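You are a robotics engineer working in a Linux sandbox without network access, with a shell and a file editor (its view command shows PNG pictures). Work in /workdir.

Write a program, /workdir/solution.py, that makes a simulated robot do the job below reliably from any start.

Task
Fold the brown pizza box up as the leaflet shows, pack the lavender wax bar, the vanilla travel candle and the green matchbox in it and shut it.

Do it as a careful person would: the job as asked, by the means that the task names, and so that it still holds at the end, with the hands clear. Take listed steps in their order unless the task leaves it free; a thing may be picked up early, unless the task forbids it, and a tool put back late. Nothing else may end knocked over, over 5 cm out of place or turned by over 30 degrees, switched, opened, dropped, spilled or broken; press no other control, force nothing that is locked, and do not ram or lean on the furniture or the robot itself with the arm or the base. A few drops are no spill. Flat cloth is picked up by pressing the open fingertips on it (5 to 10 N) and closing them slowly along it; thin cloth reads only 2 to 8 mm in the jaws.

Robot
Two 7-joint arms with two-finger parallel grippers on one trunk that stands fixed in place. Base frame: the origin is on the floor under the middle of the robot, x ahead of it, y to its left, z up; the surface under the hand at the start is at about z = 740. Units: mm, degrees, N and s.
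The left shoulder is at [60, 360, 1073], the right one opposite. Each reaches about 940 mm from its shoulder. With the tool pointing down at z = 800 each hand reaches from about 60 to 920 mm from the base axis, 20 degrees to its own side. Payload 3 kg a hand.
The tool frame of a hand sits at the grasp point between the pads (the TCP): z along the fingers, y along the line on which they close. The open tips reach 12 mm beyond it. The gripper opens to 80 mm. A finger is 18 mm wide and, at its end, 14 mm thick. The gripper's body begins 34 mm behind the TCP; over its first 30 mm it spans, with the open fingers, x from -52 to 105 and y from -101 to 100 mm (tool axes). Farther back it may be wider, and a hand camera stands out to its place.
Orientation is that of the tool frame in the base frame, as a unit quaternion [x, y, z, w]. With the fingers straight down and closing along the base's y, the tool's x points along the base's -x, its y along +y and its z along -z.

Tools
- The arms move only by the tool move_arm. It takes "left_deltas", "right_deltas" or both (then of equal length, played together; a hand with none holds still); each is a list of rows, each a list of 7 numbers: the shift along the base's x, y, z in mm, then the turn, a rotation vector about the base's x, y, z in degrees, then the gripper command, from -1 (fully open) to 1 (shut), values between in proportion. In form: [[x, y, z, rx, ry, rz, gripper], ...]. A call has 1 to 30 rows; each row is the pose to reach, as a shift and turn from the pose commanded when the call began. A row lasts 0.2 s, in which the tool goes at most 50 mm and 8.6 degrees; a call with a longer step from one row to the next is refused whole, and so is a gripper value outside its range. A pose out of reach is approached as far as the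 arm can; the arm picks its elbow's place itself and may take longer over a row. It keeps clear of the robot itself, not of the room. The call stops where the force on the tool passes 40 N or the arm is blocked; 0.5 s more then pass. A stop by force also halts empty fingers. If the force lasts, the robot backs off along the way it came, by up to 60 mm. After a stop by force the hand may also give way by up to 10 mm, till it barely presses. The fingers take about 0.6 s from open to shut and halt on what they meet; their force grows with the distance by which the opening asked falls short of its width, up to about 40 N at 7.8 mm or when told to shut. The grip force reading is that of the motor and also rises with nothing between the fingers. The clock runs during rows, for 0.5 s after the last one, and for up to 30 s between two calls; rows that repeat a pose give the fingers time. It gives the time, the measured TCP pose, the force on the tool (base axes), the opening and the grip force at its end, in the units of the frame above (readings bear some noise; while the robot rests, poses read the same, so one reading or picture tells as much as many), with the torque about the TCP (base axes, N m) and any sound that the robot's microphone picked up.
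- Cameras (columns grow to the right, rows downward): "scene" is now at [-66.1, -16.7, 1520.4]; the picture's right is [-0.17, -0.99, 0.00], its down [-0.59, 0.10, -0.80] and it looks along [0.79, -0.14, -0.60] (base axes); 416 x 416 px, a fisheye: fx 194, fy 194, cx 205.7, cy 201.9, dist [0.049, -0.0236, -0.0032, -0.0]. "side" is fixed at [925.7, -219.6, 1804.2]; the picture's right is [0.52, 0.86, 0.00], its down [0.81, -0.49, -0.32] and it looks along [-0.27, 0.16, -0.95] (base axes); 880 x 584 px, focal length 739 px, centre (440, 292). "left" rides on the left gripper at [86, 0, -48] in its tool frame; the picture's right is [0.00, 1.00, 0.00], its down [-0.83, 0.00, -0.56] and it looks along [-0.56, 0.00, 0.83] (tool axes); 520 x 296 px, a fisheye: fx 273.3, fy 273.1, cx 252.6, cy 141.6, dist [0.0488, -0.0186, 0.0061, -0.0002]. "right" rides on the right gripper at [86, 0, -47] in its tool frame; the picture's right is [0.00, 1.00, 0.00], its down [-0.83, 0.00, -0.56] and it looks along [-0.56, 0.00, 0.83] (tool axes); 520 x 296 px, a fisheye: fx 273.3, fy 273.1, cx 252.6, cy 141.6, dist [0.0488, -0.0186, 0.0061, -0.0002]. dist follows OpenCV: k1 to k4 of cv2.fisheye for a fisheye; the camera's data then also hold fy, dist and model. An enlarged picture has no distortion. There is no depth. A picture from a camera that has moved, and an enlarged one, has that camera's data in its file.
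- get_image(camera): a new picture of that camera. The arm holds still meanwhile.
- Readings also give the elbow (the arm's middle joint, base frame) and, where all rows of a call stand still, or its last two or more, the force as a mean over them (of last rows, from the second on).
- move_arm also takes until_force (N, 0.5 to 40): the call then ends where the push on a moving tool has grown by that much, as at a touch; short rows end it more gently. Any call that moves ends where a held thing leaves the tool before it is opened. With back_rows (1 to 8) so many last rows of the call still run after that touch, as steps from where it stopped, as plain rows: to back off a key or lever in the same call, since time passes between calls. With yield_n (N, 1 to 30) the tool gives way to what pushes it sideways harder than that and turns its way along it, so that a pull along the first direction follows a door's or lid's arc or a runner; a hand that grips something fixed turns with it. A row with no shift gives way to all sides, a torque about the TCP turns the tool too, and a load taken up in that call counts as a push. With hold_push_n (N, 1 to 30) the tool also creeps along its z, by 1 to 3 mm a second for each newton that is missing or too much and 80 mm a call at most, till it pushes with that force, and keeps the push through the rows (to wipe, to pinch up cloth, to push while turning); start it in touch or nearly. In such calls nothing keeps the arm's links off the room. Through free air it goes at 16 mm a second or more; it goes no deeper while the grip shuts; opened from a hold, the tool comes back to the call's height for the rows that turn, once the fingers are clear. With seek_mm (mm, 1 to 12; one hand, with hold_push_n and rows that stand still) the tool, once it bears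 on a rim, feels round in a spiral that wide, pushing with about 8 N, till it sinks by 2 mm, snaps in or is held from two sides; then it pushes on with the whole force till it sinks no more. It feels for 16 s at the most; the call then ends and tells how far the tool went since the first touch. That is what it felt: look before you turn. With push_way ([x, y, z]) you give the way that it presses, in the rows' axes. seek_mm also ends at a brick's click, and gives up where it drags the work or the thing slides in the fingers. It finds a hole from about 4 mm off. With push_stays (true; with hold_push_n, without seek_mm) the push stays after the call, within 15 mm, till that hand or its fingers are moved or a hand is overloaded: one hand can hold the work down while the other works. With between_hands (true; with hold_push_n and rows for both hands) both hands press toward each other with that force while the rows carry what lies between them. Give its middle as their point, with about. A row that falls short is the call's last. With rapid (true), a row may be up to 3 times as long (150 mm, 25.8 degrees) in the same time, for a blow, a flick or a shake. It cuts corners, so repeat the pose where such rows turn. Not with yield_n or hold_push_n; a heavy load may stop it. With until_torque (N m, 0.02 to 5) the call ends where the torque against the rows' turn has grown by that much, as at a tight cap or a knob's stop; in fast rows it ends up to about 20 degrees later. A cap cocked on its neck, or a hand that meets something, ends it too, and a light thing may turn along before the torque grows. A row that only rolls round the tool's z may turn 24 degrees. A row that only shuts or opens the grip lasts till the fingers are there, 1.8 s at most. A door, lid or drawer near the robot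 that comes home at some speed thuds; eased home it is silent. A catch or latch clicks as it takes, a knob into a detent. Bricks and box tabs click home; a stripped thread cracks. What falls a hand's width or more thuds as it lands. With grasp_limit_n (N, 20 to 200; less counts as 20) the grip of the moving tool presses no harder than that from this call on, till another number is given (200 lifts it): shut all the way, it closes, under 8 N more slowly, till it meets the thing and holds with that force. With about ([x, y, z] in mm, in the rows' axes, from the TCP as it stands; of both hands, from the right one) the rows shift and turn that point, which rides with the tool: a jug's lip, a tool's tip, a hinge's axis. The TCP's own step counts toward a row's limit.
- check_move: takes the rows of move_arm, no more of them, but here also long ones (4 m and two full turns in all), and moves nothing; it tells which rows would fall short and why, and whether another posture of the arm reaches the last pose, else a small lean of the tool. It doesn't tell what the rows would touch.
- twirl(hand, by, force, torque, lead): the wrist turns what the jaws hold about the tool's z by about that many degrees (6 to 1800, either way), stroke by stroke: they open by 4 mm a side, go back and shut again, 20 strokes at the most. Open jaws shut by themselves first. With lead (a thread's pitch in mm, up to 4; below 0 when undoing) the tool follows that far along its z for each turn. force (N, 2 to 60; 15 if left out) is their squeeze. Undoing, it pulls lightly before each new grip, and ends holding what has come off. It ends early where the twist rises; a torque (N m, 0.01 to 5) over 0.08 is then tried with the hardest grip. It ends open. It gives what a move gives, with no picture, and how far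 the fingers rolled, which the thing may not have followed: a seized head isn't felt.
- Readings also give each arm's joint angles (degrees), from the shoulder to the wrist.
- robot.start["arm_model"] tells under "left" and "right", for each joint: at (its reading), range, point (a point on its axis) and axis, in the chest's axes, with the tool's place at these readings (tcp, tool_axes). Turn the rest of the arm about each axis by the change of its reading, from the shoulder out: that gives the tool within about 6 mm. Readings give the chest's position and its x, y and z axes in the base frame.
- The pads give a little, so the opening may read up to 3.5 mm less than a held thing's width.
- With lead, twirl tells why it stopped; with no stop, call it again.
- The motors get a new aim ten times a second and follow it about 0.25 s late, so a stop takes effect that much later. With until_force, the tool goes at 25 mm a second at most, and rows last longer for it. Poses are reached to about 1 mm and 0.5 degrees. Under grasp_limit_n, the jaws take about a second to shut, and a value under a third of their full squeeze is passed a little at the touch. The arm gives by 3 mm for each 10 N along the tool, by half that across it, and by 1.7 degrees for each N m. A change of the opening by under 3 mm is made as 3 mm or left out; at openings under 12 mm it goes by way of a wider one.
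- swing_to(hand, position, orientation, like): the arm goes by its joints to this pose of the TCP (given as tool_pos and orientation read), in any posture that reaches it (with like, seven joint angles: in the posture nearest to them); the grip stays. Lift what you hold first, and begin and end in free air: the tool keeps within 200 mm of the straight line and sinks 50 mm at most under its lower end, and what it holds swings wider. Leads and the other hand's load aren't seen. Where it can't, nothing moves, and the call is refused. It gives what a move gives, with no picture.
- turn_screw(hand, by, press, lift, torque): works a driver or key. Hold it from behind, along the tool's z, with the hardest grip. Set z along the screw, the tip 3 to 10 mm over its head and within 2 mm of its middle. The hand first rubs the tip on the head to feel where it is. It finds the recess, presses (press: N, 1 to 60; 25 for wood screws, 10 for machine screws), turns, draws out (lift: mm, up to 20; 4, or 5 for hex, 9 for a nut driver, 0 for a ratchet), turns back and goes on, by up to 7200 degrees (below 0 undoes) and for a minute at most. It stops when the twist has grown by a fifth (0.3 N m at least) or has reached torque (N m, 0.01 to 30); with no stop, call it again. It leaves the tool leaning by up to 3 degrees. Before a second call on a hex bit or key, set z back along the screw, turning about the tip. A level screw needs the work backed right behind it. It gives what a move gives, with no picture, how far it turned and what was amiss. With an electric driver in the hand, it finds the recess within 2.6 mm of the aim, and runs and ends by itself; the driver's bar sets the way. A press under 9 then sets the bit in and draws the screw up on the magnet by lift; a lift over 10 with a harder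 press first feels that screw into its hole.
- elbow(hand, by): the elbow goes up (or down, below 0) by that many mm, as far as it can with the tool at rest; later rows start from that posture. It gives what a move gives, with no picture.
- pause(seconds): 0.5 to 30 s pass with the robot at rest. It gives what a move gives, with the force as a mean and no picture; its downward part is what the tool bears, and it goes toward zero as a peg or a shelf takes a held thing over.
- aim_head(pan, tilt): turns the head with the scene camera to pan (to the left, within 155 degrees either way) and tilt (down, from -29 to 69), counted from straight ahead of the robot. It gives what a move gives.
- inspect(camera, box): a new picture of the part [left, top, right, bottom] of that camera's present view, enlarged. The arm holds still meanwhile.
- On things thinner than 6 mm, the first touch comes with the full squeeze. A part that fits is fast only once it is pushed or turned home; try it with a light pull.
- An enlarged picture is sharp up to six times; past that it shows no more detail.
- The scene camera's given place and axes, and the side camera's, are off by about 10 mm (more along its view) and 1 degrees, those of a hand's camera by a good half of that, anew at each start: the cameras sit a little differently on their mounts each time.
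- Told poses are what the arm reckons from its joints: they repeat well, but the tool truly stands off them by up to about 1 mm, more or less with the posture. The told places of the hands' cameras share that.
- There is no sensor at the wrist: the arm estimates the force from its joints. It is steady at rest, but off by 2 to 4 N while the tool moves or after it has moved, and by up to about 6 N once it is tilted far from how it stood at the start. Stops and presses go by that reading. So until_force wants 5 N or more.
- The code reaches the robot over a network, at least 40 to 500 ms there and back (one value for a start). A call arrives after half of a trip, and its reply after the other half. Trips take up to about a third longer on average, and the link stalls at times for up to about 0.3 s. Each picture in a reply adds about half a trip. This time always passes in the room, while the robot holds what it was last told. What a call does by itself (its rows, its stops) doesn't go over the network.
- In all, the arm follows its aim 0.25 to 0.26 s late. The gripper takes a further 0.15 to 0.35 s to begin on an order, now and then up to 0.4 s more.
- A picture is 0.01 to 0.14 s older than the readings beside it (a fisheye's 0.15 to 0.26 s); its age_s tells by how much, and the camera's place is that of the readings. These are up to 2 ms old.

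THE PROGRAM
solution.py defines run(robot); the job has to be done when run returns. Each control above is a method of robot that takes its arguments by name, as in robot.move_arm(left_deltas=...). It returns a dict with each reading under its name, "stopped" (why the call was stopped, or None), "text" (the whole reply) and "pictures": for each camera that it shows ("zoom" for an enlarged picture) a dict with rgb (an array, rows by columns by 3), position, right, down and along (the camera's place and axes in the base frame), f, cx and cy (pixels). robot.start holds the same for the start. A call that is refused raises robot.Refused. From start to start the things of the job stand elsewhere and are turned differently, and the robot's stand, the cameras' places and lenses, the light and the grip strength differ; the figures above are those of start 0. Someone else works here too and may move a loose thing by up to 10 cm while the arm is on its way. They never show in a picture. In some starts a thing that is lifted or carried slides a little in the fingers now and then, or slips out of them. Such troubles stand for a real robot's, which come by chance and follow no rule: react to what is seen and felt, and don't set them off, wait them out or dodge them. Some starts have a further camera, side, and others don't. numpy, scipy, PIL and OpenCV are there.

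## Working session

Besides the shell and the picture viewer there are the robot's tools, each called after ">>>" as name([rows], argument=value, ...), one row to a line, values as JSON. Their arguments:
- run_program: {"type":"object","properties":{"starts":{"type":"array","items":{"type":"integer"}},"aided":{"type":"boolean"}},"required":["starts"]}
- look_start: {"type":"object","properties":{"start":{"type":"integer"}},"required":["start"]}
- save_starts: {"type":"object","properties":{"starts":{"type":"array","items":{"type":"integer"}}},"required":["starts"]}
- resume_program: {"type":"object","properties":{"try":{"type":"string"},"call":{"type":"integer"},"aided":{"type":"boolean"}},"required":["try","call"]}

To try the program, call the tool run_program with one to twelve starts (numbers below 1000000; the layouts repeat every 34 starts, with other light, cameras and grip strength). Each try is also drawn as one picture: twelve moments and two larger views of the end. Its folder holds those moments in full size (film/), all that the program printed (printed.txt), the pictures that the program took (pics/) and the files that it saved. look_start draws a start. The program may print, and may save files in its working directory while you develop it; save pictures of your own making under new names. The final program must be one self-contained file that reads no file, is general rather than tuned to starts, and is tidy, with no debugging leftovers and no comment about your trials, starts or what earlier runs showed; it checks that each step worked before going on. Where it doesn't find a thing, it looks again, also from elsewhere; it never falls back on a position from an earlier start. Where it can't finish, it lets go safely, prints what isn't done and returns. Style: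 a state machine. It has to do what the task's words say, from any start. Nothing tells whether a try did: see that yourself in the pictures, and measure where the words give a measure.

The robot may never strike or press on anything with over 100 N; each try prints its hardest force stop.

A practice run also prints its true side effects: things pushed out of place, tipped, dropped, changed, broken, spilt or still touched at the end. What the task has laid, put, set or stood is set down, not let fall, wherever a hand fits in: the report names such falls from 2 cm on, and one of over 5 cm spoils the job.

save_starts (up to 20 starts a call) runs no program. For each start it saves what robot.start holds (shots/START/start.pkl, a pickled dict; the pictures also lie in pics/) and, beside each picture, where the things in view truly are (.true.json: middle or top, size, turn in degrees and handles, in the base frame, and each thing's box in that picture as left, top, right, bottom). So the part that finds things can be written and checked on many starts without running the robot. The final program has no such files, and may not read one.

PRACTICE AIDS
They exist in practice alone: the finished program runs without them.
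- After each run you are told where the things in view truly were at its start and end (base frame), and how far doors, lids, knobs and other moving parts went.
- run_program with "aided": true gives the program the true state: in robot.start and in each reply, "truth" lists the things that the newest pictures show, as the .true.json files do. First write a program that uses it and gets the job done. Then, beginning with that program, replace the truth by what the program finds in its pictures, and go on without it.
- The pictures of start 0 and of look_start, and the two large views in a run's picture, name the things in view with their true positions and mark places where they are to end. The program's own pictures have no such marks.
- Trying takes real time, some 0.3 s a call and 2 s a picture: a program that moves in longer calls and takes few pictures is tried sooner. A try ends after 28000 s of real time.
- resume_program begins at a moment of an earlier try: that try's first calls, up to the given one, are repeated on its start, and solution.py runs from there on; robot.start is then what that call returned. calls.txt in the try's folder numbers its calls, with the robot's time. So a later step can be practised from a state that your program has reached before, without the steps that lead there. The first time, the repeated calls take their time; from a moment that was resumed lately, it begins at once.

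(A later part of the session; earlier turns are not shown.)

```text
truly, at the start (base frame, mm): brown pizza box middle [645.0, -81.0, 741.0], turned -9.0 degrees; lavender wax bar middle [644.0, -439.0, 749.0], turned -173.0 degrees; brown pizza box inside top [645.0, -79.0, 743.0], turned -9.0 degrees; vanilla travel candle middle [546.0, -382.0, 751.0], turned 6.0 degrees; green matchbox middle [761.0, -292.0, 748.0], turned -19.0 degrees; brown pizza box left side middle [541.0, -64.0, 741.0], turned to 0.0 degrees (shut 90.0, open 0.0); brown pizza box left back ear middle [558.0, 45.0, 741.0], turned to 0.0 degrees (shut 90.0, open 0.0); brown pizza box back wall middle [662.0, 29.0, 741.0], turned to -0.0 degrees (shut 90.0, open 0.0); brown pizza box left front ear middle [523.0, -175.0, 741.0], turned to -0.0 degrees (shut 90.0, open 0.0); brown pizza box left lid wing middle [585.0, 151.0, 741.0], turned to 0.0 degrees (shut 90.0, open 0.0); brown pizza box front wall middle [628.0, -190.0, 741.0], turned to -0.0 degrees (shut 90.0, open 0.0); brown pizza box lid middle [679.0, 133.0, 741.0], turned to 0.0 degrees (shut 90.0, open 0.0); brown pizza box wall top middle [623.0, -217.0, 741.0], turned to -0.0 degrees (shut 90.0, open 0.0); brown pizza box right side middle [749.0, -97.0, 741.0], turned to 0.0 degrees (shut 90.0, open 0.0); brown pizza box right back ear middle [766.0, 12.0, 741.0], turned to 0.0 degrees (shut 90.0, open 0.0); brown pizza box inner wall middle [619.0, -244.0, 741.0], turned to 0.0 degrees (shut 90.0, open 0.0)
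truly, at the end (base frame, mm): brown pizza box middle [565.0, 48.0, 741.0], turned -2.0 degrees; lavender wax bar middle [596.0, 58.0, 752.0], turned -92.0 degrees; brown pizza box inside top [565.0, 50.0, 743.0], turned -2.0 degrees; vanilla travel candle middle [532.0, 25.0, 754.0], turned -86.0 degrees; green matchbox middle [533.0, 87.0, 751.0], turned -92.0 degrees; brown pizza box wall top middle [561.0, -35.0, 790.0], turned to 89.3 degrees (shut 90.0, open 0.0); brown pizza box front wall middle [561.0, -39.0, 766.0], turned to 89.4 degrees (shut 90.0, open 0.0); brown pizza box lid flap middle [562.0, -27.0, 771.0], turned to 87.2 degrees (shut 90.0, open 0.0); brown pizza box inner wall middle [561.0, -31.0, 766.0], turned to 89.9 degrees (shut 90.0, open 0.0); brown pizza box right front ear middle [614.0, -37.0, 766.0], turned to 89.6 degrees (shut 90.0, open 0.0); brown pizza box left front ear middle [509.0, -33.0, 766.0], turned to 89.6 degrees (shut 90.0, open 0.0); brown pizza box back wall middle [568.0, 136.0, 766.0], turned to 87.4 degrees (shut 90.0, open 0.0); brown pizza box lid middle [565.0, 55.0, 790.0], turned to 92.4 degrees (shut 90.0, open 0.0); brown pizza box left back ear middle [513.0, 134.0, 766.0], turned to 89.4 degrees (shut 90.0, open 0.0); brown pizza box right back ear middle [623.0, 129.0, 766.0], turned to 89.4 degrees (shut 90.0, open 0.0); brown pizza box right lid wing middle [640.0, 49.0, 771.0], turned to 94.8 degrees (shut 90.0, open 0.0)
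truly, parts that move: brown pizza box left side turns from 90 (shut) to 0 (open) degrees: 0 at the start, -0.1 to 129.6 on the way, 89.4 at the end; brown pizza box left back ear turns from 90 (shut) to 0 (open) degrees: 0 at the start, 0 to 155.3 on the way, 89.4 at the end; brown pizza box back wall turns from 90 (shut) to 0 (open) degrees: -0 at the start, -0.4 to 90.5 on the way, 87.4 at the end; brown pizza box left front ear turns from 90 (shut) to 0 (open) degrees: -0 at the start, -0 to 148 on the way, 89.6 at the end; brown pizza box left lid wing turns from 90 (shut) to 0 (open) degrees: 0 at the start, 0 to 158.7 on the way, 93.9 at the end; brown pizza box front wall turns from 90 (shut) to 0 (open) degrees: -0 at the start, -0 to 90.5 on the way, 89.4 at the end; brown pizza box lid turns from 90 (shut) to 0 (open) degrees: 0 at the start, -0.7 to 92.4 on the way, 92.4 at the end; brown pizza box wall top turns from 90 (shut) to 0 (open) degrees: -0 at the start, -0.1 to 97.9 on the way, 89.3 at the end
The box is folded, packed and shut.

start 77: the program ran to its end; ended at 1022 s after 614 calls; force stops 1, the hardest at 40 N; side effects: none; picture: runs/081_start77/film.png
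truly, at the start (base frame, mm): brown pizza box middle [616.0, -14.0, 741.0], turned 10.0 degrees; lavender wax bar middle [582.0, -268.0, 749.0], turned 97.0 degrees; brown pizza box inside top [616.0, -13.0, 743.0], turned 10.0 degrees; vanilla travel candle middle [569.0, -402.0, 751.0], turned 156.0 degrees; green matchbox middle [798.0, -258.0, 748.0], turned -70.0 degrees; brown pizza box left back ear middle [494.0, 77.0, 741.0], turned to 0.0 degrees (shut 90.0, open 0.0); brown pizza box left side middle [512.0, -32.0, 741.0], turned to -0.0 degrees (shut 90.0, open 0.0); brown pizza box back wall middle [598.0, 95.0, 741.0], turned to -0.0 degrees (shut 90.0, open 0.0); brown pizza box left lid wing middle [485.0, 186.0, 741.0], turned to 0.0 degrees (shut 90.0, open 0.0); brown pizza box left front ear middle [531.0, -143.0, 741.0], turned to -0.0 degrees (shut 90.0, open 0.0); brown pizza box lid middle [580.0, 199.0, 741.0], turned to 0.0 degrees (shut 90.0, open 0.0); brown pizza box front wall middle [635.0, -124.0, 741.0], turned to -0.0 degrees (shut 90.0, open 0.0); brown pizza box right back ear middle [702.0, 112.0, 741.0], turned to 0.0 degrees (shut 90.0, open 0.0); brown pizza box right side middle [720.0, 3.0, 741.0], turned to 0.0 degrees (shut 90.0, open 0.0); brown pizza box wall top middle [639.0, -151.0, 741.0], turned to -0.0 degrees (shut 90.0, open 0.0); brown pizza box inner wall middle [644.0, -177.0, 741.0], turned to 0.0 degrees (shut 90.0, open 0.0)
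truly, at the end (base frame, mm): brown pizza box middle [617.0, 49.0, 741.0], turned -3.0 degrees; lavender wax bar middle [649.0, 58.0, 752.0], turned 87.0 degrees; brown pizza box inside top [618.0, 50.0, 743.0], turned -3.0 degrees; vanilla travel candle middle [584.0, 27.0, 754.0], turned 64.0 degrees; green matchbox middle [587.0, 89.0, 751.0], turned -92.0 degrees; brown pizza box wall top middle [613.0, -35.0, 790.0], turned to 89.3 degrees (shut 90.0, open 0.0); brown pizza box front wall middle [613.0, -38.0, 766.0], turned to 89.4 degrees (shut 90.0, open 0.0); brown pizza box lid flap middle [614.0, -26.0, 770.0], turned to 87.1 degrees (shut 90.0, open 0.0); brown pizza box inner wall middle [613.0, -31.0, 766.0], turned to 89.8 degrees (shut 90.0, open 0.0); brown pizza box right front ear middle [666.0, -37.0, 766.0], turned to 89.6 degrees (shut 90.0, open 0.0); brown pizza box left front ear middle [561.0, -32.0, 766.0], turned to 89.6 degrees (shut 90.0, open 0.0); brown pizza box back wall middle [622.0, 136.0, 766.0], turned to 87.4 degrees (shut 90.0, open 0.0); brown pizza box lid middle [618.0, 56.0, 790.0], turned to 92.5 degrees (shut 90.0, open 0.0); brown pizza box left back ear middle [567.0, 135.0, 766.0], turned to 89.4 degrees (shut 90.0, open 0.0); brown pizza box right back ear middle [677.0, 129.0, 766.0], turned to 89.4 degrees (shut 90.0, open 0.0); brown pizza box right lid wing middle [692.0, 49.0, 771.0], turned to 96.7 degrees (shut 90.0, open 0.0)
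truly, parts that move: brown pizza box left back ear turns from 90 (shut) to 0 (open) degrees: 0 at the start, 0 to 154.5 on the way, 89.4 at the end; brown pizza box left side turns from 90 (shut) to 0 (open) degrees: -0 at the start, -0.1 to 130.1 on the way, 89.5 at the end; brown pizza box back wall turns from 90 (shut) to 0 (open) degrees: -0 at the start, -0.3 to 90.5 on the way, 87.4 at the end; brown pizza box left lid wing turns from 90 (shut) to 0 (open) degrees: 0 at the start, 0 to 159.3 on the way, 94.2 at the end; brown pizza box left front ear turns from 90 (shut) to 0 (open) degrees: -0 at the start, -0 to 148.7 on the way, 89.6 at the end; brown pizza box lid turns from 90 (shut) to 0 (open) degrees: 0 at the start, -0.6 to 92.5 on the way, 92.5 at the end; brown pizza box front wall turns from 90 (shut) to 0 (open) degrees: -0 at the start, -0.1 to 90.9 on the way, 89.4 at the end; brown pizza box right back ear turns from 90 (shut) to 0 (open) degrees: 0 at the start, -3.3 to 154.6 on the way, 89.4 at the end
folding the lid's flap up: stopped in row 3 (left hand): the force on the tool passed its limit at 40 N
The box is folded, packed and shut.

start 80: the program ran to its end; ended at 1081 s after 615 calls; force stops 0; side effects: none; picture: runs/081_start80/film.png
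truly, at the start (base frame, mm): brown pizza box middle [644.0, -31.0, 741.0], turned 23.0 degrees; lavender wax bar middle [560.0, -413.0, 749.0], turned -19.0 degrees; brown pizza box inside top [644.0, -29.0, 743.0], turned 23.0 degrees; vanilla travel candle middle [581.0, -273.0, 751.0], turned -167.0 degrees; green matchbox middle [698.0, -415.0, 748.0], turned 88.0 degrees; brown pizza box left back ear middle [505.0, 30.0, 741.0], turned to 0.0 degrees (shut 90.0, open 0.0); brown pizza box left lid wing middle [471.0, 135.0, 741.0], turned to 0.0 degrees (shut 90.0, open 0.0); brown pizza box back wall middle [602.0, 71.0, 741.0], turned to -0.0 degrees (shut 90.0, open 0.0); brown pizza box lid middle [561.0, 169.0, 741.0], turned to 0.0 degrees (shut 90.0, open 0.0); brown pizza box left side middle [547.0, -72.0, 741.0], turned to 0.0 degrees (shut 90.0, open 0.0); brown pizza box right lid wing middle [648.0, 209.0, 741.0], turned to 0.0 degrees (shut 90.0, open 0.0); brown pizza box lid flap middle [522.0, 262.0, 741.0], turned to 0.0 degrees (shut 90.0, open 0.0); brown pizza box right back ear middle [699.0, 112.0, 741.0], turned to 0.0 degrees (shut 90.0, open 0.0); brown pizza box left front ear middle [591.0, -175.0, 741.0], turned to -0.0 degrees (shut 90.0, open 0.0); brown pizza box right side middle [742.0, 10.0, 741.0], turned to 0.0 degrees (shut 90.0, open 0.0); brown pizza box front wall middle [687.0, -133.0, 741.0], turned to -0.0 degrees (shut 90.0, open 0.0)
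truly, at the end (base frame, mm): brown pizza box middle [563.0, 50.0, 741.0], turned -3.0 degrees; lavender wax bar middle [595.0, 61.0, 752.0], turned -92.0 degrees; brown pizza box inside top [564.0, 51.0, 743.0], turned -3.0 degrees; vanilla travel candle middle [529.0, 28.0, 754.0], turned 101.0 degrees; green matchbox middle [532.0, 91.0, 751.0], turned 88.0 degrees; brown pizza box wall top middle [560.0, -34.0, 790.0], turned to 89.1 degrees (shut 90.0, open 0.0); brown pizza box front wall middle [560.0, -37.0, 766.0], turned to 89.4 degrees (shut 90.0, open 0.0); brown pizza box lid flap middle [560.0, -25.0, 769.0], turned to 86.9 degrees (shut 90.0, open 0.0); brown pizza box inner wall middle [560.0, -30.0, 766.0], turned to 90.1 degrees (shut 90.0, open 0.0); brown pizza box right front ear middle [612.0, -36.0, 766.0], turned to 89.6 degrees (shut 90.0, open 0.0); brown pizza box left front ear middle [507.0, -31.0, 766.0], turned to 89.6 degrees (shut 90.0, open 0.0); brown pizza box back wall middle [567.0, 137.0, 766.0], turned to 87.4 degrees (shut 90.0, open 0.0); brown pizza box lid middle [564.0, 57.0, 789.0], turned to 92.7 degrees (shut 90.0, open 0.0); brown pizza box left back ear middle [512.0, 136.0, 766.0], turned to 89.4 degrees (shut 90.0, open 0.0); brown pizza box right back ear middle [622.0, 131.0, 766.0], turned to 89.4 degrees (shut 90.0, open 0.0); brown pizza box right lid wing middle [638.0, 51.0, 771.0], turned to 96.3 degrees (shut 90.0, open 0.0)
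truly, parts that move: brown pizza box left back ear turns from 90 (shut) to 0 (open) degrees: 0 at the start, 0 to 155.8 on the way, 89.4 at the end; brown pizza box left lid wing turns from 90 (shut) to 0 (open) degrees: 0 at the start, 0 to 159.3 on the way, 94.3 at the end; brown pizza box back wall turns from 90 (shut) to 0 (open) degrees: -0 at the start, -0.4 to 90.5 on the way, 87.4 at the end; brown pizza box lid turns from 90 (shut) to 0 (open) degrees: 0 at the start, -0.6 to 92.7 on the way, 92.7 at the end; brown pizza box left side turns from 90 (shut) to 0 (open) degrees: 0 at the start, 0 to 127.1 on the way, 89.4 at the end; brown pizza box right lid wing turns from 90 (shut) to 0 (open) degrees: 0 at the start, 0 to 163 on the way, 96.3 at the end; brown pizza box lid flap turns from 90 (shut) to 0 (open) degrees: 0 at the start, -0.1 to 107.3 on the way, 86.9 at the end; brown pizza box right back ear turns from 90 (shut) to 0 (open) degrees: 0 at the start, -4.7 to 154.7 on the way, 89.4 at the end
The box is folded, packed and shut.

start 84: the program ran to its end; ended at 1098 s after 609 calls; force stops 0; side effects: none; picture: runs/081_start84/film.png
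truly, at the start (base frame, mm): brown pizza box middle [604.0, -11.0, 741.0], turned -22.0 degrees; lavender wax bar middle [643.0, -356.0, 749.0], turned 13.0 degrees; brown pizza box inside top [604.0, -10.0, 743.0], turned -22.0 degrees; vanilla travel candle middle [710.0, -248.0, 751.0], turned -172.0 degrees; green matchbox middle [765.0, -158.0, 748.0], turned 114.0 degrees; brown pizza box left back ear middle [548.0, 131.0, 741.0], turned to 0.0 degrees (shut 90.0, open 0.0); brown pizza box left side middle [506.0, 29.0, 741.0], turned to 0.0 degrees (shut 90.0, open 0.0); brown pizza box left lid wing middle [599.0, 228.0, 741.0], turned to 0.0 degrees (shut 90.0, open 0.0); brown pizza box inner wall middle [541.0, -164.0, 741.0], turned to 0.0 degrees (shut 90.0, open 0.0); brown pizza box back wall middle [646.0, 91.0, 741.0], turned to -0.0 degrees (shut 90.0, open 0.0); brown pizza box wall top middle [551.0, -139.0, 741.0], turned to -0.0 degrees (shut 90.0, open 0.0); brown pizza box lid middle [686.0, 188.0, 741.0], turned to 0.0 degrees (shut 90.0, open 0.0); brown pizza box front wall middle [562.0, -114.0, 741.0], turned to -0.0 degrees (shut 90.0, open 0.0); brown pizza box left front ear middle [463.0, -75.0, 741.0], turned to -0.0 degrees (shut 90.0, open 0.0); brown pizza box right back ear middle [743.0, 50.0, 741.0], turned to 0.0 degrees (shut 90.0, open 0.0); brown pizza box right front ear middle [659.0, -156.0, 741.0], turned to -0.0 degrees (shut 90.0, open 0.0)
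truly, at the end (base frame, mm): brown pizza box middle [561.0, 49.0, 741.0], turned -4.0 degrees; lavender wax bar middle [593.0, 60.0, 752.0], turned 87.0 degrees; brown pizza box inside top [561.0, 51.0, 743.0], turned -4.0 degrees; vanilla travel candle middle [526.0, 29.0, 754.0], turned 96.0 degrees; green matchbox middle [529.0, 89.0, 751.0], turned 87.0 degrees; brown pizza box wall top middle [556.0, -34.0, 790.0], turned to 89.0 degrees (shut 90.0, open 0.0); brown pizza box lid flap middle [556.0, -26.0, 771.0], turned to 87.3 degrees (shut 90.0, open 0.0); brown pizza box front wall middle [555.0, -37.0, 766.0], turned to 89.4 degrees (shut 90.0, open 0.0); brown pizza box inner wall middle [556.0, -30.0, 766.0], turned to 90.2 degrees (shut 90.0, open 0.0); brown pizza box right front ear middle [608.0, -37.0, 766.0], turned to 89.6 degrees (shut 90.0, open 0.0); brown pizza box left front ear middle [503.0, -31.0, 766.0], turned to 89.6 degrees (shut 90.0, open 0.0); brown pizza box lid middle [561.0, 56.0, 790.0], turned to 92.2 degrees (shut 90.0, open 0.0); brown pizza box back wall middle [567.0, 137.0, 766.0], turned to 87.4 degrees (shut 90.0, open 0.0); brown pizza box left back ear middle [512.0, 136.0, 766.0], turned to 89.6 degrees (shut 90.0, open 0.0); brown pizza box right back ear middle [621.0, 129.0, 766.0], turned to 89.5 degrees (shut 90.0, open 0.0); brown pizza box right lid wing middle [636.0, 48.0, 772.0], turned to 96.1 degrees (shut 90.0, open 0.0)
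truly, parts that move: brown pizza box left back ear turns from 90 (shut) to 0 (open) degrees: 0 at the start, 0 to 153.4 on the way, 89.6 at the end; brown pizza box left side turns from 90 (shut) to 0 (open) degrees: 0 at the start, -0.1 to 128 on the way, 89.1 at the end; brown pizza box left lid wing turns from 90 (shut) to 0 (open) degrees: 0 at the start, 0 to 159 on the way, 94.1 at the end; brown pizza box inner wall turns from 90 (shut) to 0 (open) degrees: 0 at the start, 0 to 110.5 on the way, 90.2 at the end; brown pizza box back wall turns from 90 (shut) to 0 (open) degrees: -0 at the start, -0.3 to 90.5 on the way, 87.4 at the end; brown pizza box wall top turns from 90 (shut) to 0 (open) degrees: -0 at the start, -0.1 to 98.1 on the way, 89 at the end; brown pizza box lid turns from 90 (shut) to 0 (open) degrees: 0 at the start, -0.4 to 92.2 on the way, 92.2 at the end; brown pizza box front wall turns from 90 (shut) to 0 (open) degrees: -0 at the start, -0.1 to 90.5 on the way, 89.4 at the end
The box is folded, packed and shut.

start 91: the program ran to its end; ended at 1191 s after 640 calls; force stops 1, the hardest at 40 N; side effects: none; picture: runs/081_start91/film.png
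truly, at the start (base frame, mm): brown pizza box middle [654.0, 27.0, 741.0], turned -13.0 degrees; lavender wax bar middle [662.0, -213.0, 749.0], turned 6.0 degrees; brown pizza box inside top [654.0, 29.0, 743.0], turned -13.0 degrees; vanilla travel candle middle [637.0, -302.0, 751.0], turned -129.0 degrees; green matchbox middle [809.0, -205.0, 748.0], turned 58.0 degrees; brown pizza box back wall middle [678.0, 135.0, 741.0], turned to -0.0 degrees (shut 90.0, open 0.0); brown pizza box left lid wing middle [608.0, 262.0, 741.0], turned to 0.0 degrees (shut 90.0, open 0.0); brown pizza box lid middle [701.0, 238.0, 741.0], turned to 0.0 degrees (shut 90.0, open 0.0); brown pizza box left back ear middle [575.0, 158.0, 741.0], turned to 0.0 degrees (shut 90.0, open 0.0); brown pizza box right lid wing middle [795.0, 220.0, 741.0], turned to 0.0 degrees (shut 90.0, open 0.0); brown pizza box lid flap middle [723.0, 337.0, 741.0], turned to 0.0 degrees (shut 90.0, open 0.0); brown pizza box right back ear middle [781.0, 111.0, 741.0], turned to 0.0 degrees (shut 90.0, open 0.0); brown pizza box left side middle [550.0, 50.0, 741.0], turned to 0.0 degrees (shut 90.0, open 0.0); brown pizza box right side middle [757.0, 4.0, 741.0], turned to 0.0 degrees (shut 90.0, open 0.0); brown pizza box front wall middle [629.0, -81.0, 741.0], turned to -0.0 degrees (shut 90.0, open 0.0); brown pizza box left front ear middle [526.0, -60.0, 741.0], turned to -0.0 degrees (shut 90.0, open 0.0)
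truly, at the end (base frame, mm): brown pizza box middle [615.0, 51.0, 741.0], turned -2.0 degrees; lavender wax bar middle [644.0, 61.0, 752.0], turned 86.0 degrees; brown pizza box inside top [615.0, 53.0, 743.0], turned -2.0 degrees; vanilla travel candle middle [579.0, 30.0, 754.0], turned 140.0 degrees; green matchbox middle [584.0, 91.0, 751.0], turned 88.0 degrees; brown pizza box wall top middle [611.0, -32.0, 790.0], turned to 89.4 degrees (shut 90.0, open 0.0); brown pizza box lid flap middle [612.0, -24.0, 771.0], turned to 87.3 degrees (shut 90.0, open 0.0); brown pizza box front wall middle [611.0, -36.0, 766.0], turned to 89.4 degrees (shut 90.0, open 0.0); brown pizza box inner wall middle [611.0, -29.0, 766.0], turned to 89.8 degrees (shut 90.0, open 0.0); brown pizza box right front ear middle [664.0, -34.0, 766.0], turned to 89.6 degrees (shut 90.0, open 0.0); brown pizza box left front ear middle [559.0, -30.0, 766.0], turned to 89.6 degrees (shut 90.0, open 0.0); brown pizza box back wall middle [618.0, 139.0, 766.0], turned to 87.4 degrees (shut 90.0, open 0.0); brown pizza box lid middle [615.0, 58.0, 790.0], turned to 92.2 degrees (shut 90.0, open 0.0); brown pizza box left back ear middle [564.0, 137.0, 766.0], turned to 89.4 degrees (shut 90.0, open 0.0); brown pizza box right back ear middle [673.0, 132.0, 766.0], turned to 89.4 degrees (shut 90.0, open 0.0); brown pizza box right lid wing middle [690.0, 52.0, 772.0], turned to 96.3 degrees (shut 90.0, open 0.0)
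truly, parts that move: brown pizza box back wall turns from 90 (shut) to 0 (open) degrees: -0 at the start, -0.5 to 88.5 on the way, 87.4 at the end; brown pizza box left lid wing turns from 90 (shut) to 0 (open) degrees: 0 at the start, 0 to 162.5 on the way, 96.2 at the end; brown pizza box lid turns from 90 (shut) to 0 (open) degrees: 0 at the start, -0.5 to 92.2 on the way, 92.2 at the end; brown pizza box left back ear turns from 90 (shut) to 0 (open) degrees: 0 at the start, 0 to 155.8 on the way, 89.4 at the end; brown pizza box right lid wing turns from 90 (shut) to 0 (open) degrees: 0 at the start, 0 to 163.2 on the way, 96.3 at the end; brown pizza box lid flap turns from 90 (shut) to 0 (open) degrees: 0 at the start, -0.1 to 106.1 on the way, 87.3 at the end; brown pizza box right back ear turns from 90 (shut) to 0 (open) degrees: 0 at the start, -5.2 to 153.6 on the way, 89.4 at the end; brown pizza box left side turns from 90 (shut) to 0 (open) degrees: 0 at the start, -0.2 to 129.3 on the way, 89.3 at the end
folding the lid's flap up: stopped in row 2 (left hand): the force on the tool passed its limit at 40 N
The box is folded, packed and shut.

start 97: the program ran to its end; ended at 1108 s after 620 calls; force stops 0; side effects: none; picture: runs/081_start97/film.png
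truly, at the start (base frame, mm): brown pizza box middle [720.0, 86.0, 741.0], turned 5.0 degrees; lavender wax bar middle [810.0, -296.0, 749.0], turned 102.0 degrees; brown pizza box inside top [720.0, 87.0, 743.0], turned 5.0 degrees; vanilla travel candle middle [635.0, -260.0, 751.0], turned -94.0 degrees; green matchbox middle [783.0, -164.0, 748.0], turned 22.0 degrees; brown pizza box left back ear middle [606.0, 186.0, 741.0], turned to 0.0 degrees (shut 90.0, open 0.0); brown pizza box left side middle [615.0, 77.0, 741.0], turned to 0.0 degrees (shut 90.0, open 0.0); brown pizza box left lid wing middle [606.0, 296.0, 741.0], turned to 0.0 degrees (shut 90.0, open 0.0); brown pizza box back wall middle [711.0, 196.0, 741.0], turned to -0.0 degrees (shut 90.0, open 0.0); brown pizza box lid middle [702.0, 301.0, 741.0], turned to 0.0 degrees (shut 90.0, open 0.0); brown pizza box left front ear middle [625.0, -35.0, 741.0], turned to -0.0 degrees (shut 90.0, open 0.0); brown pizza box right back ear middle [816.0, 205.0, 741.0], turned to 0.0 degrees (shut 90.0, open 0.0); brown pizza box front wall middle [730.0, -25.0, 741.0], turned to -0.0 degrees (shut 90.0, open 0.0); brown pizza box lid flap middle [693.0, 402.0, 741.0], turned to 0.0 degrees (shut 90.0, open 0.0); brown pizza box right lid wing middle [797.0, 313.0, 741.0], turned to 0.0 degrees (shut 90.0, open 0.0); brown pizza box right side middle [826.0, 95.0, 741.0], turned to 0.0 degrees (shut 90.0, open 0.0)
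truly, at the end (base frame, mm): brown pizza box middle [616.0, 49.0, 741.0], turned -2.0 degrees; lavender wax bar middle [646.0, 59.0, 752.0], turned 89.0 degrees; brown pizza box inside top [616.0, 50.0, 743.0], turned -2.0 degrees; vanilla travel candle middle [582.0, 27.0, 754.0], turned 175.0 degrees; green matchbox middle [584.0, 87.0, 751.0], turned 88.0 degrees; brown pizza box wall top middle [613.0, -35.0, 790.0], turned to 89.3 degrees (shut 90.0, open 0.0); brown pizza box front wall middle [613.0, -38.0, 766.0], turned to 89.4 degrees (shut 90.0, open 0.0); brown pizza box lid flap middle [613.0, -27.0, 770.0], turned to 87.1 degrees (shut 90.0, open 0.0); brown pizza box inner wall middle [613.0, -31.0, 766.0], turned to 89.8 degrees (shut 90.0, open 0.0); brown pizza box right front ear middle [666.0, -36.0, 766.0], turned to 89.6 degrees (shut 90.0, open 0.0); brown pizza box left front ear middle [561.0, -33.0, 766.0], turned to 89.6 degrees (shut 90.0, open 0.0); brown pizza box back wall middle [619.0, 136.0, 766.0], turned to 87.4 degrees (shut 90.0, open 0.0); brown pizza box lid middle [616.0, 56.0, 790.0], turned to 92.4 degrees (shut 90.0, open 0.0); brown pizza box left back ear middle [564.0, 134.0, 766.0], turned to 89.4 degrees (shut 90.0, open 0.0); brown pizza box right back ear middle [673.0, 130.0, 766.0], turned to 89.4 degrees (shut 90.0, open 0.0); brown pizza box right lid wing middle [691.0, 50.0, 771.0], turned to 95.6 degrees (shut 90.0, open 0.0)
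truly, parts that move: brown pizza box left back ear turns from 90 (shut) to 0 (open) degrees: 0 at the start, 0 to 153.2 on the way, 89.4 at the end; brown pizza box left side turns from 90 (shut) to 0 (open) degrees: 0 at the start, -0.2 to 129.2 on the way, 89.2 at the end; brown pizza box left lid wing turns from 90 (shut) to 0 (open) degrees: 0 at the start, 0 to 160.6 on the way, 95.1 at the end; brown pizza box back wall turns from 90 (shut) to 0 (open) degrees: -0 at the start, -0.3 to 90.3 on the way, 87.4 at the end; brown pizza box lid turns from 90 (shut) to 0 (open) degrees: 0 at the start, -0.6 to 92.4 on the way, 92.4 at the end; brown pizza box left front ear turns from 90 (shut) to 0 (open) degrees: -0 at the start, -0 to 149.3 on the way, 89.6 at the end; brown pizza box right back ear turns from 90 (shut) to 0 (open) degrees: 0 at the start, -3.9 to 156.4 on the way, 89.4 at the end; brown pizza box front wall turns from 90 (shut) to 0 (open) degrees: -0 at the start, -0.1 to 90.5 on the way, 89.4 at the end
packing the goods: the lavender wax bar is not in the fingers
The box is folded, packed and shut.

start 102: the program ran to its end; ended at 1007 s after 629 calls; force stops 1, the hardest at 40 N; side effects: none; picture: runs/081_start102/film.png
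truly, at the start (base frame, mm): brown pizza box middle [660.0, -54.0, 741.0], turned -6.0 degrees; lavender wax bar middle [627.0, -466.0, 749.0], turned -159.0 degrees; brown pizza box inside top [661.0, -52.0, 743.0], turned -6.0 degrees; vanilla travel candle middle [590.0, -317.0, 751.0], turned -169.0 degrees; green matchbox middle [759.0, -338.0, 748.0], turned -51.0 degrees; brown pizza box left back ear middle [566.0, 66.0, 741.0], turned to 0.0 degrees (shut 90.0, open 0.0); brown pizza box left side middle [555.0, -43.0, 741.0], turned to 0.0 degrees (shut 90.0, open 0.0); brown pizza box left lid wing middle [587.0, 174.0, 741.0], turned to 0.0 degrees (shut 90.0, open 0.0); brown pizza box back wall middle [671.0, 57.0, 741.0], turned to -0.0 degrees (shut 90.0, open 0.0); brown pizza box lid middle [682.0, 161.0, 741.0], turned to 0.0 degrees (shut 90.0, open 0.0); brown pizza box left front ear middle [544.0, -155.0, 741.0], turned to -0.0 degrees (shut 90.0, open 0.0); brown pizza box inner wall middle [644.0, -218.0, 741.0], turned to 0.0 degrees (shut 90.0, open 0.0); brown pizza box wall top middle [647.0, -191.0, 741.0], turned to -0.0 degrees (shut 90.0, open 0.0); brown pizza box front wall middle [650.0, -164.0, 741.0], turned to -0.0 degrees (shut 90.0, open 0.0); brown pizza box lid flap middle [692.0, 262.0, 741.0], turned to 0.0 degrees (shut 90.0, open 0.0); brown pizza box right back ear middle [776.0, 46.0, 741.0], turned to 0.0 degrees (shut 90.0, open 0.0)
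truly, at the end (base frame, mm): brown pizza box middle [558.0, 49.0, 741.0], turned -3.0 degrees; lavender wax bar middle [589.0, 59.0, 752.0], turned -93.0 degrees; brown pizza box inside top [558.0, 51.0, 743.0], turned -3.0 degrees; vanilla travel candle middle [522.0, 29.0, 754.0], turned 98.0 degrees; green matchbox middle [526.0, 90.0, 751.0], turned -93.0 degrees; brown pizza box wall top middle [554.0, -34.0, 790.0], turned to 89.1 degrees (shut 90.0, open 0.0); brown pizza box front wall middle [553.0, -38.0, 766.0], turned to 89.4 degrees (shut 90.0, open 0.0); brown pizza box lid flap middle [554.0, -26.0, 771.0], turned to 87.2 degrees (shut 90.0, open 0.0); brown pizza box inner wall middle [554.0, -30.0, 766.0], turned to 90.0 degrees (shut 90.0, open 0.0); brown pizza box right front ear middle [606.0, -37.0, 766.0], turned to 89.6 degrees (shut 90.0, open 0.0); brown pizza box left front ear middle [501.0, -31.0, 766.0], turned to 89.6 degrees (shut 90.0, open 0.0); brown pizza box lid middle [558.0, 56.0, 790.0], turned to 92.4 degrees (shut 90.0, open 0.0); brown pizza box back wall middle [562.0, 137.0, 766.0], turned to 87.4 degrees (shut 90.0, open 0.0); brown pizza box left back ear middle [507.0, 135.0, 766.0], turned to 89.4 degrees (shut 90.0, open 0.0); brown pizza box right back ear middle [617.0, 130.0, 766.0], turned to 89.4 degrees (shut 90.0, open 0.0); brown pizza box right lid wing middle [633.0, 49.0, 771.0], turned to 96.8 degrees (shut 90.0, open 0.0)
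truly, parts that move: brown pizza box left back ear turns from 90 (shut) to 0 (open) degrees: 0 at the start, 0 to 156.3 on the way, 89.4 at the end; brown pizza box left side turns from 90 (shut) to 0 (open) degrees: 0 at the start, -0.1 to 128.1 on the way, 89.2 at the end; brown pizza box left lid wing turns from 90 (shut) to 0 (open) degrees: 0 at the start, 0 to 160.1 on the way, 94.6 at the end; brown pizza box back wall turns from 90 (shut) to 0 (open) degrees: -0 at the start, -0.4 to 90 on the way, 87.4 at the end; brown pizza box lid turns from 90 (shut) to 0 (open) degrees: 0 at the start, -0.6 to 92.4 on the way, 92.4 at the end; brown pizza box left front ear turns from 90 (shut) to 0 (open) degrees: -0 at the start, -0 to 150.2 on the way, 89.6 at the end; brown pizza box inner wall turns from 90 (shut) to 0 (open) degrees: 0 at the start, 0 to 108.2 on the way, 90 at the end; brown pizza box wall top turns from 90 (shut) to 0 (open) degrees: -0 at the start, -0.2 to 98.3 on the way, 89.1 at the end
folding the lid's flap up: stopped in row 2 (left hand): the force on the tool passed its limit at 40 N
The box is folded, packed and shut.
```

```bash
cd /workdir; ls; wc -l src/*.py; cat build.sh
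```

```text
__pycache__
build.sh
dev
dev2
mk.sh
pics
resume.py
runs
shots
solution.py
src
start0
tools_cam.py
tools_geo.py
tools_kin.py
tools_lay.py
tools_log.py
tools_looks.py
tools_mont.py
tools_near.py
tools_pry.py
tools_sum.py
v
  448 src/a_base.py
  400 src/b_sight.py
  656 src/c_job.py
   57 src/shim_log.py
   52 src/shim_real.py
   53 src/shim_stub.py
 1666 total
#!/bin/sh
# build.sh stub|log|final ["extra python"]
cd /workdir
case $1 in
 stub) cat src/a_base.py src/c_job.py src/shim_log.py src/shim_stub.py > solution.py;;
 log) cat src/a_base.py src/b_sight.py src/c_job.py src/shim_log.py src/shim_real.py > solution.py;;
 final) cat src/a_base.py src/b_sight.py src/c_job.py > solution.py;;
esac
[ -n "$2" ] && echo "$2" >> solution.py
python3 -m py_compile solution.py
```

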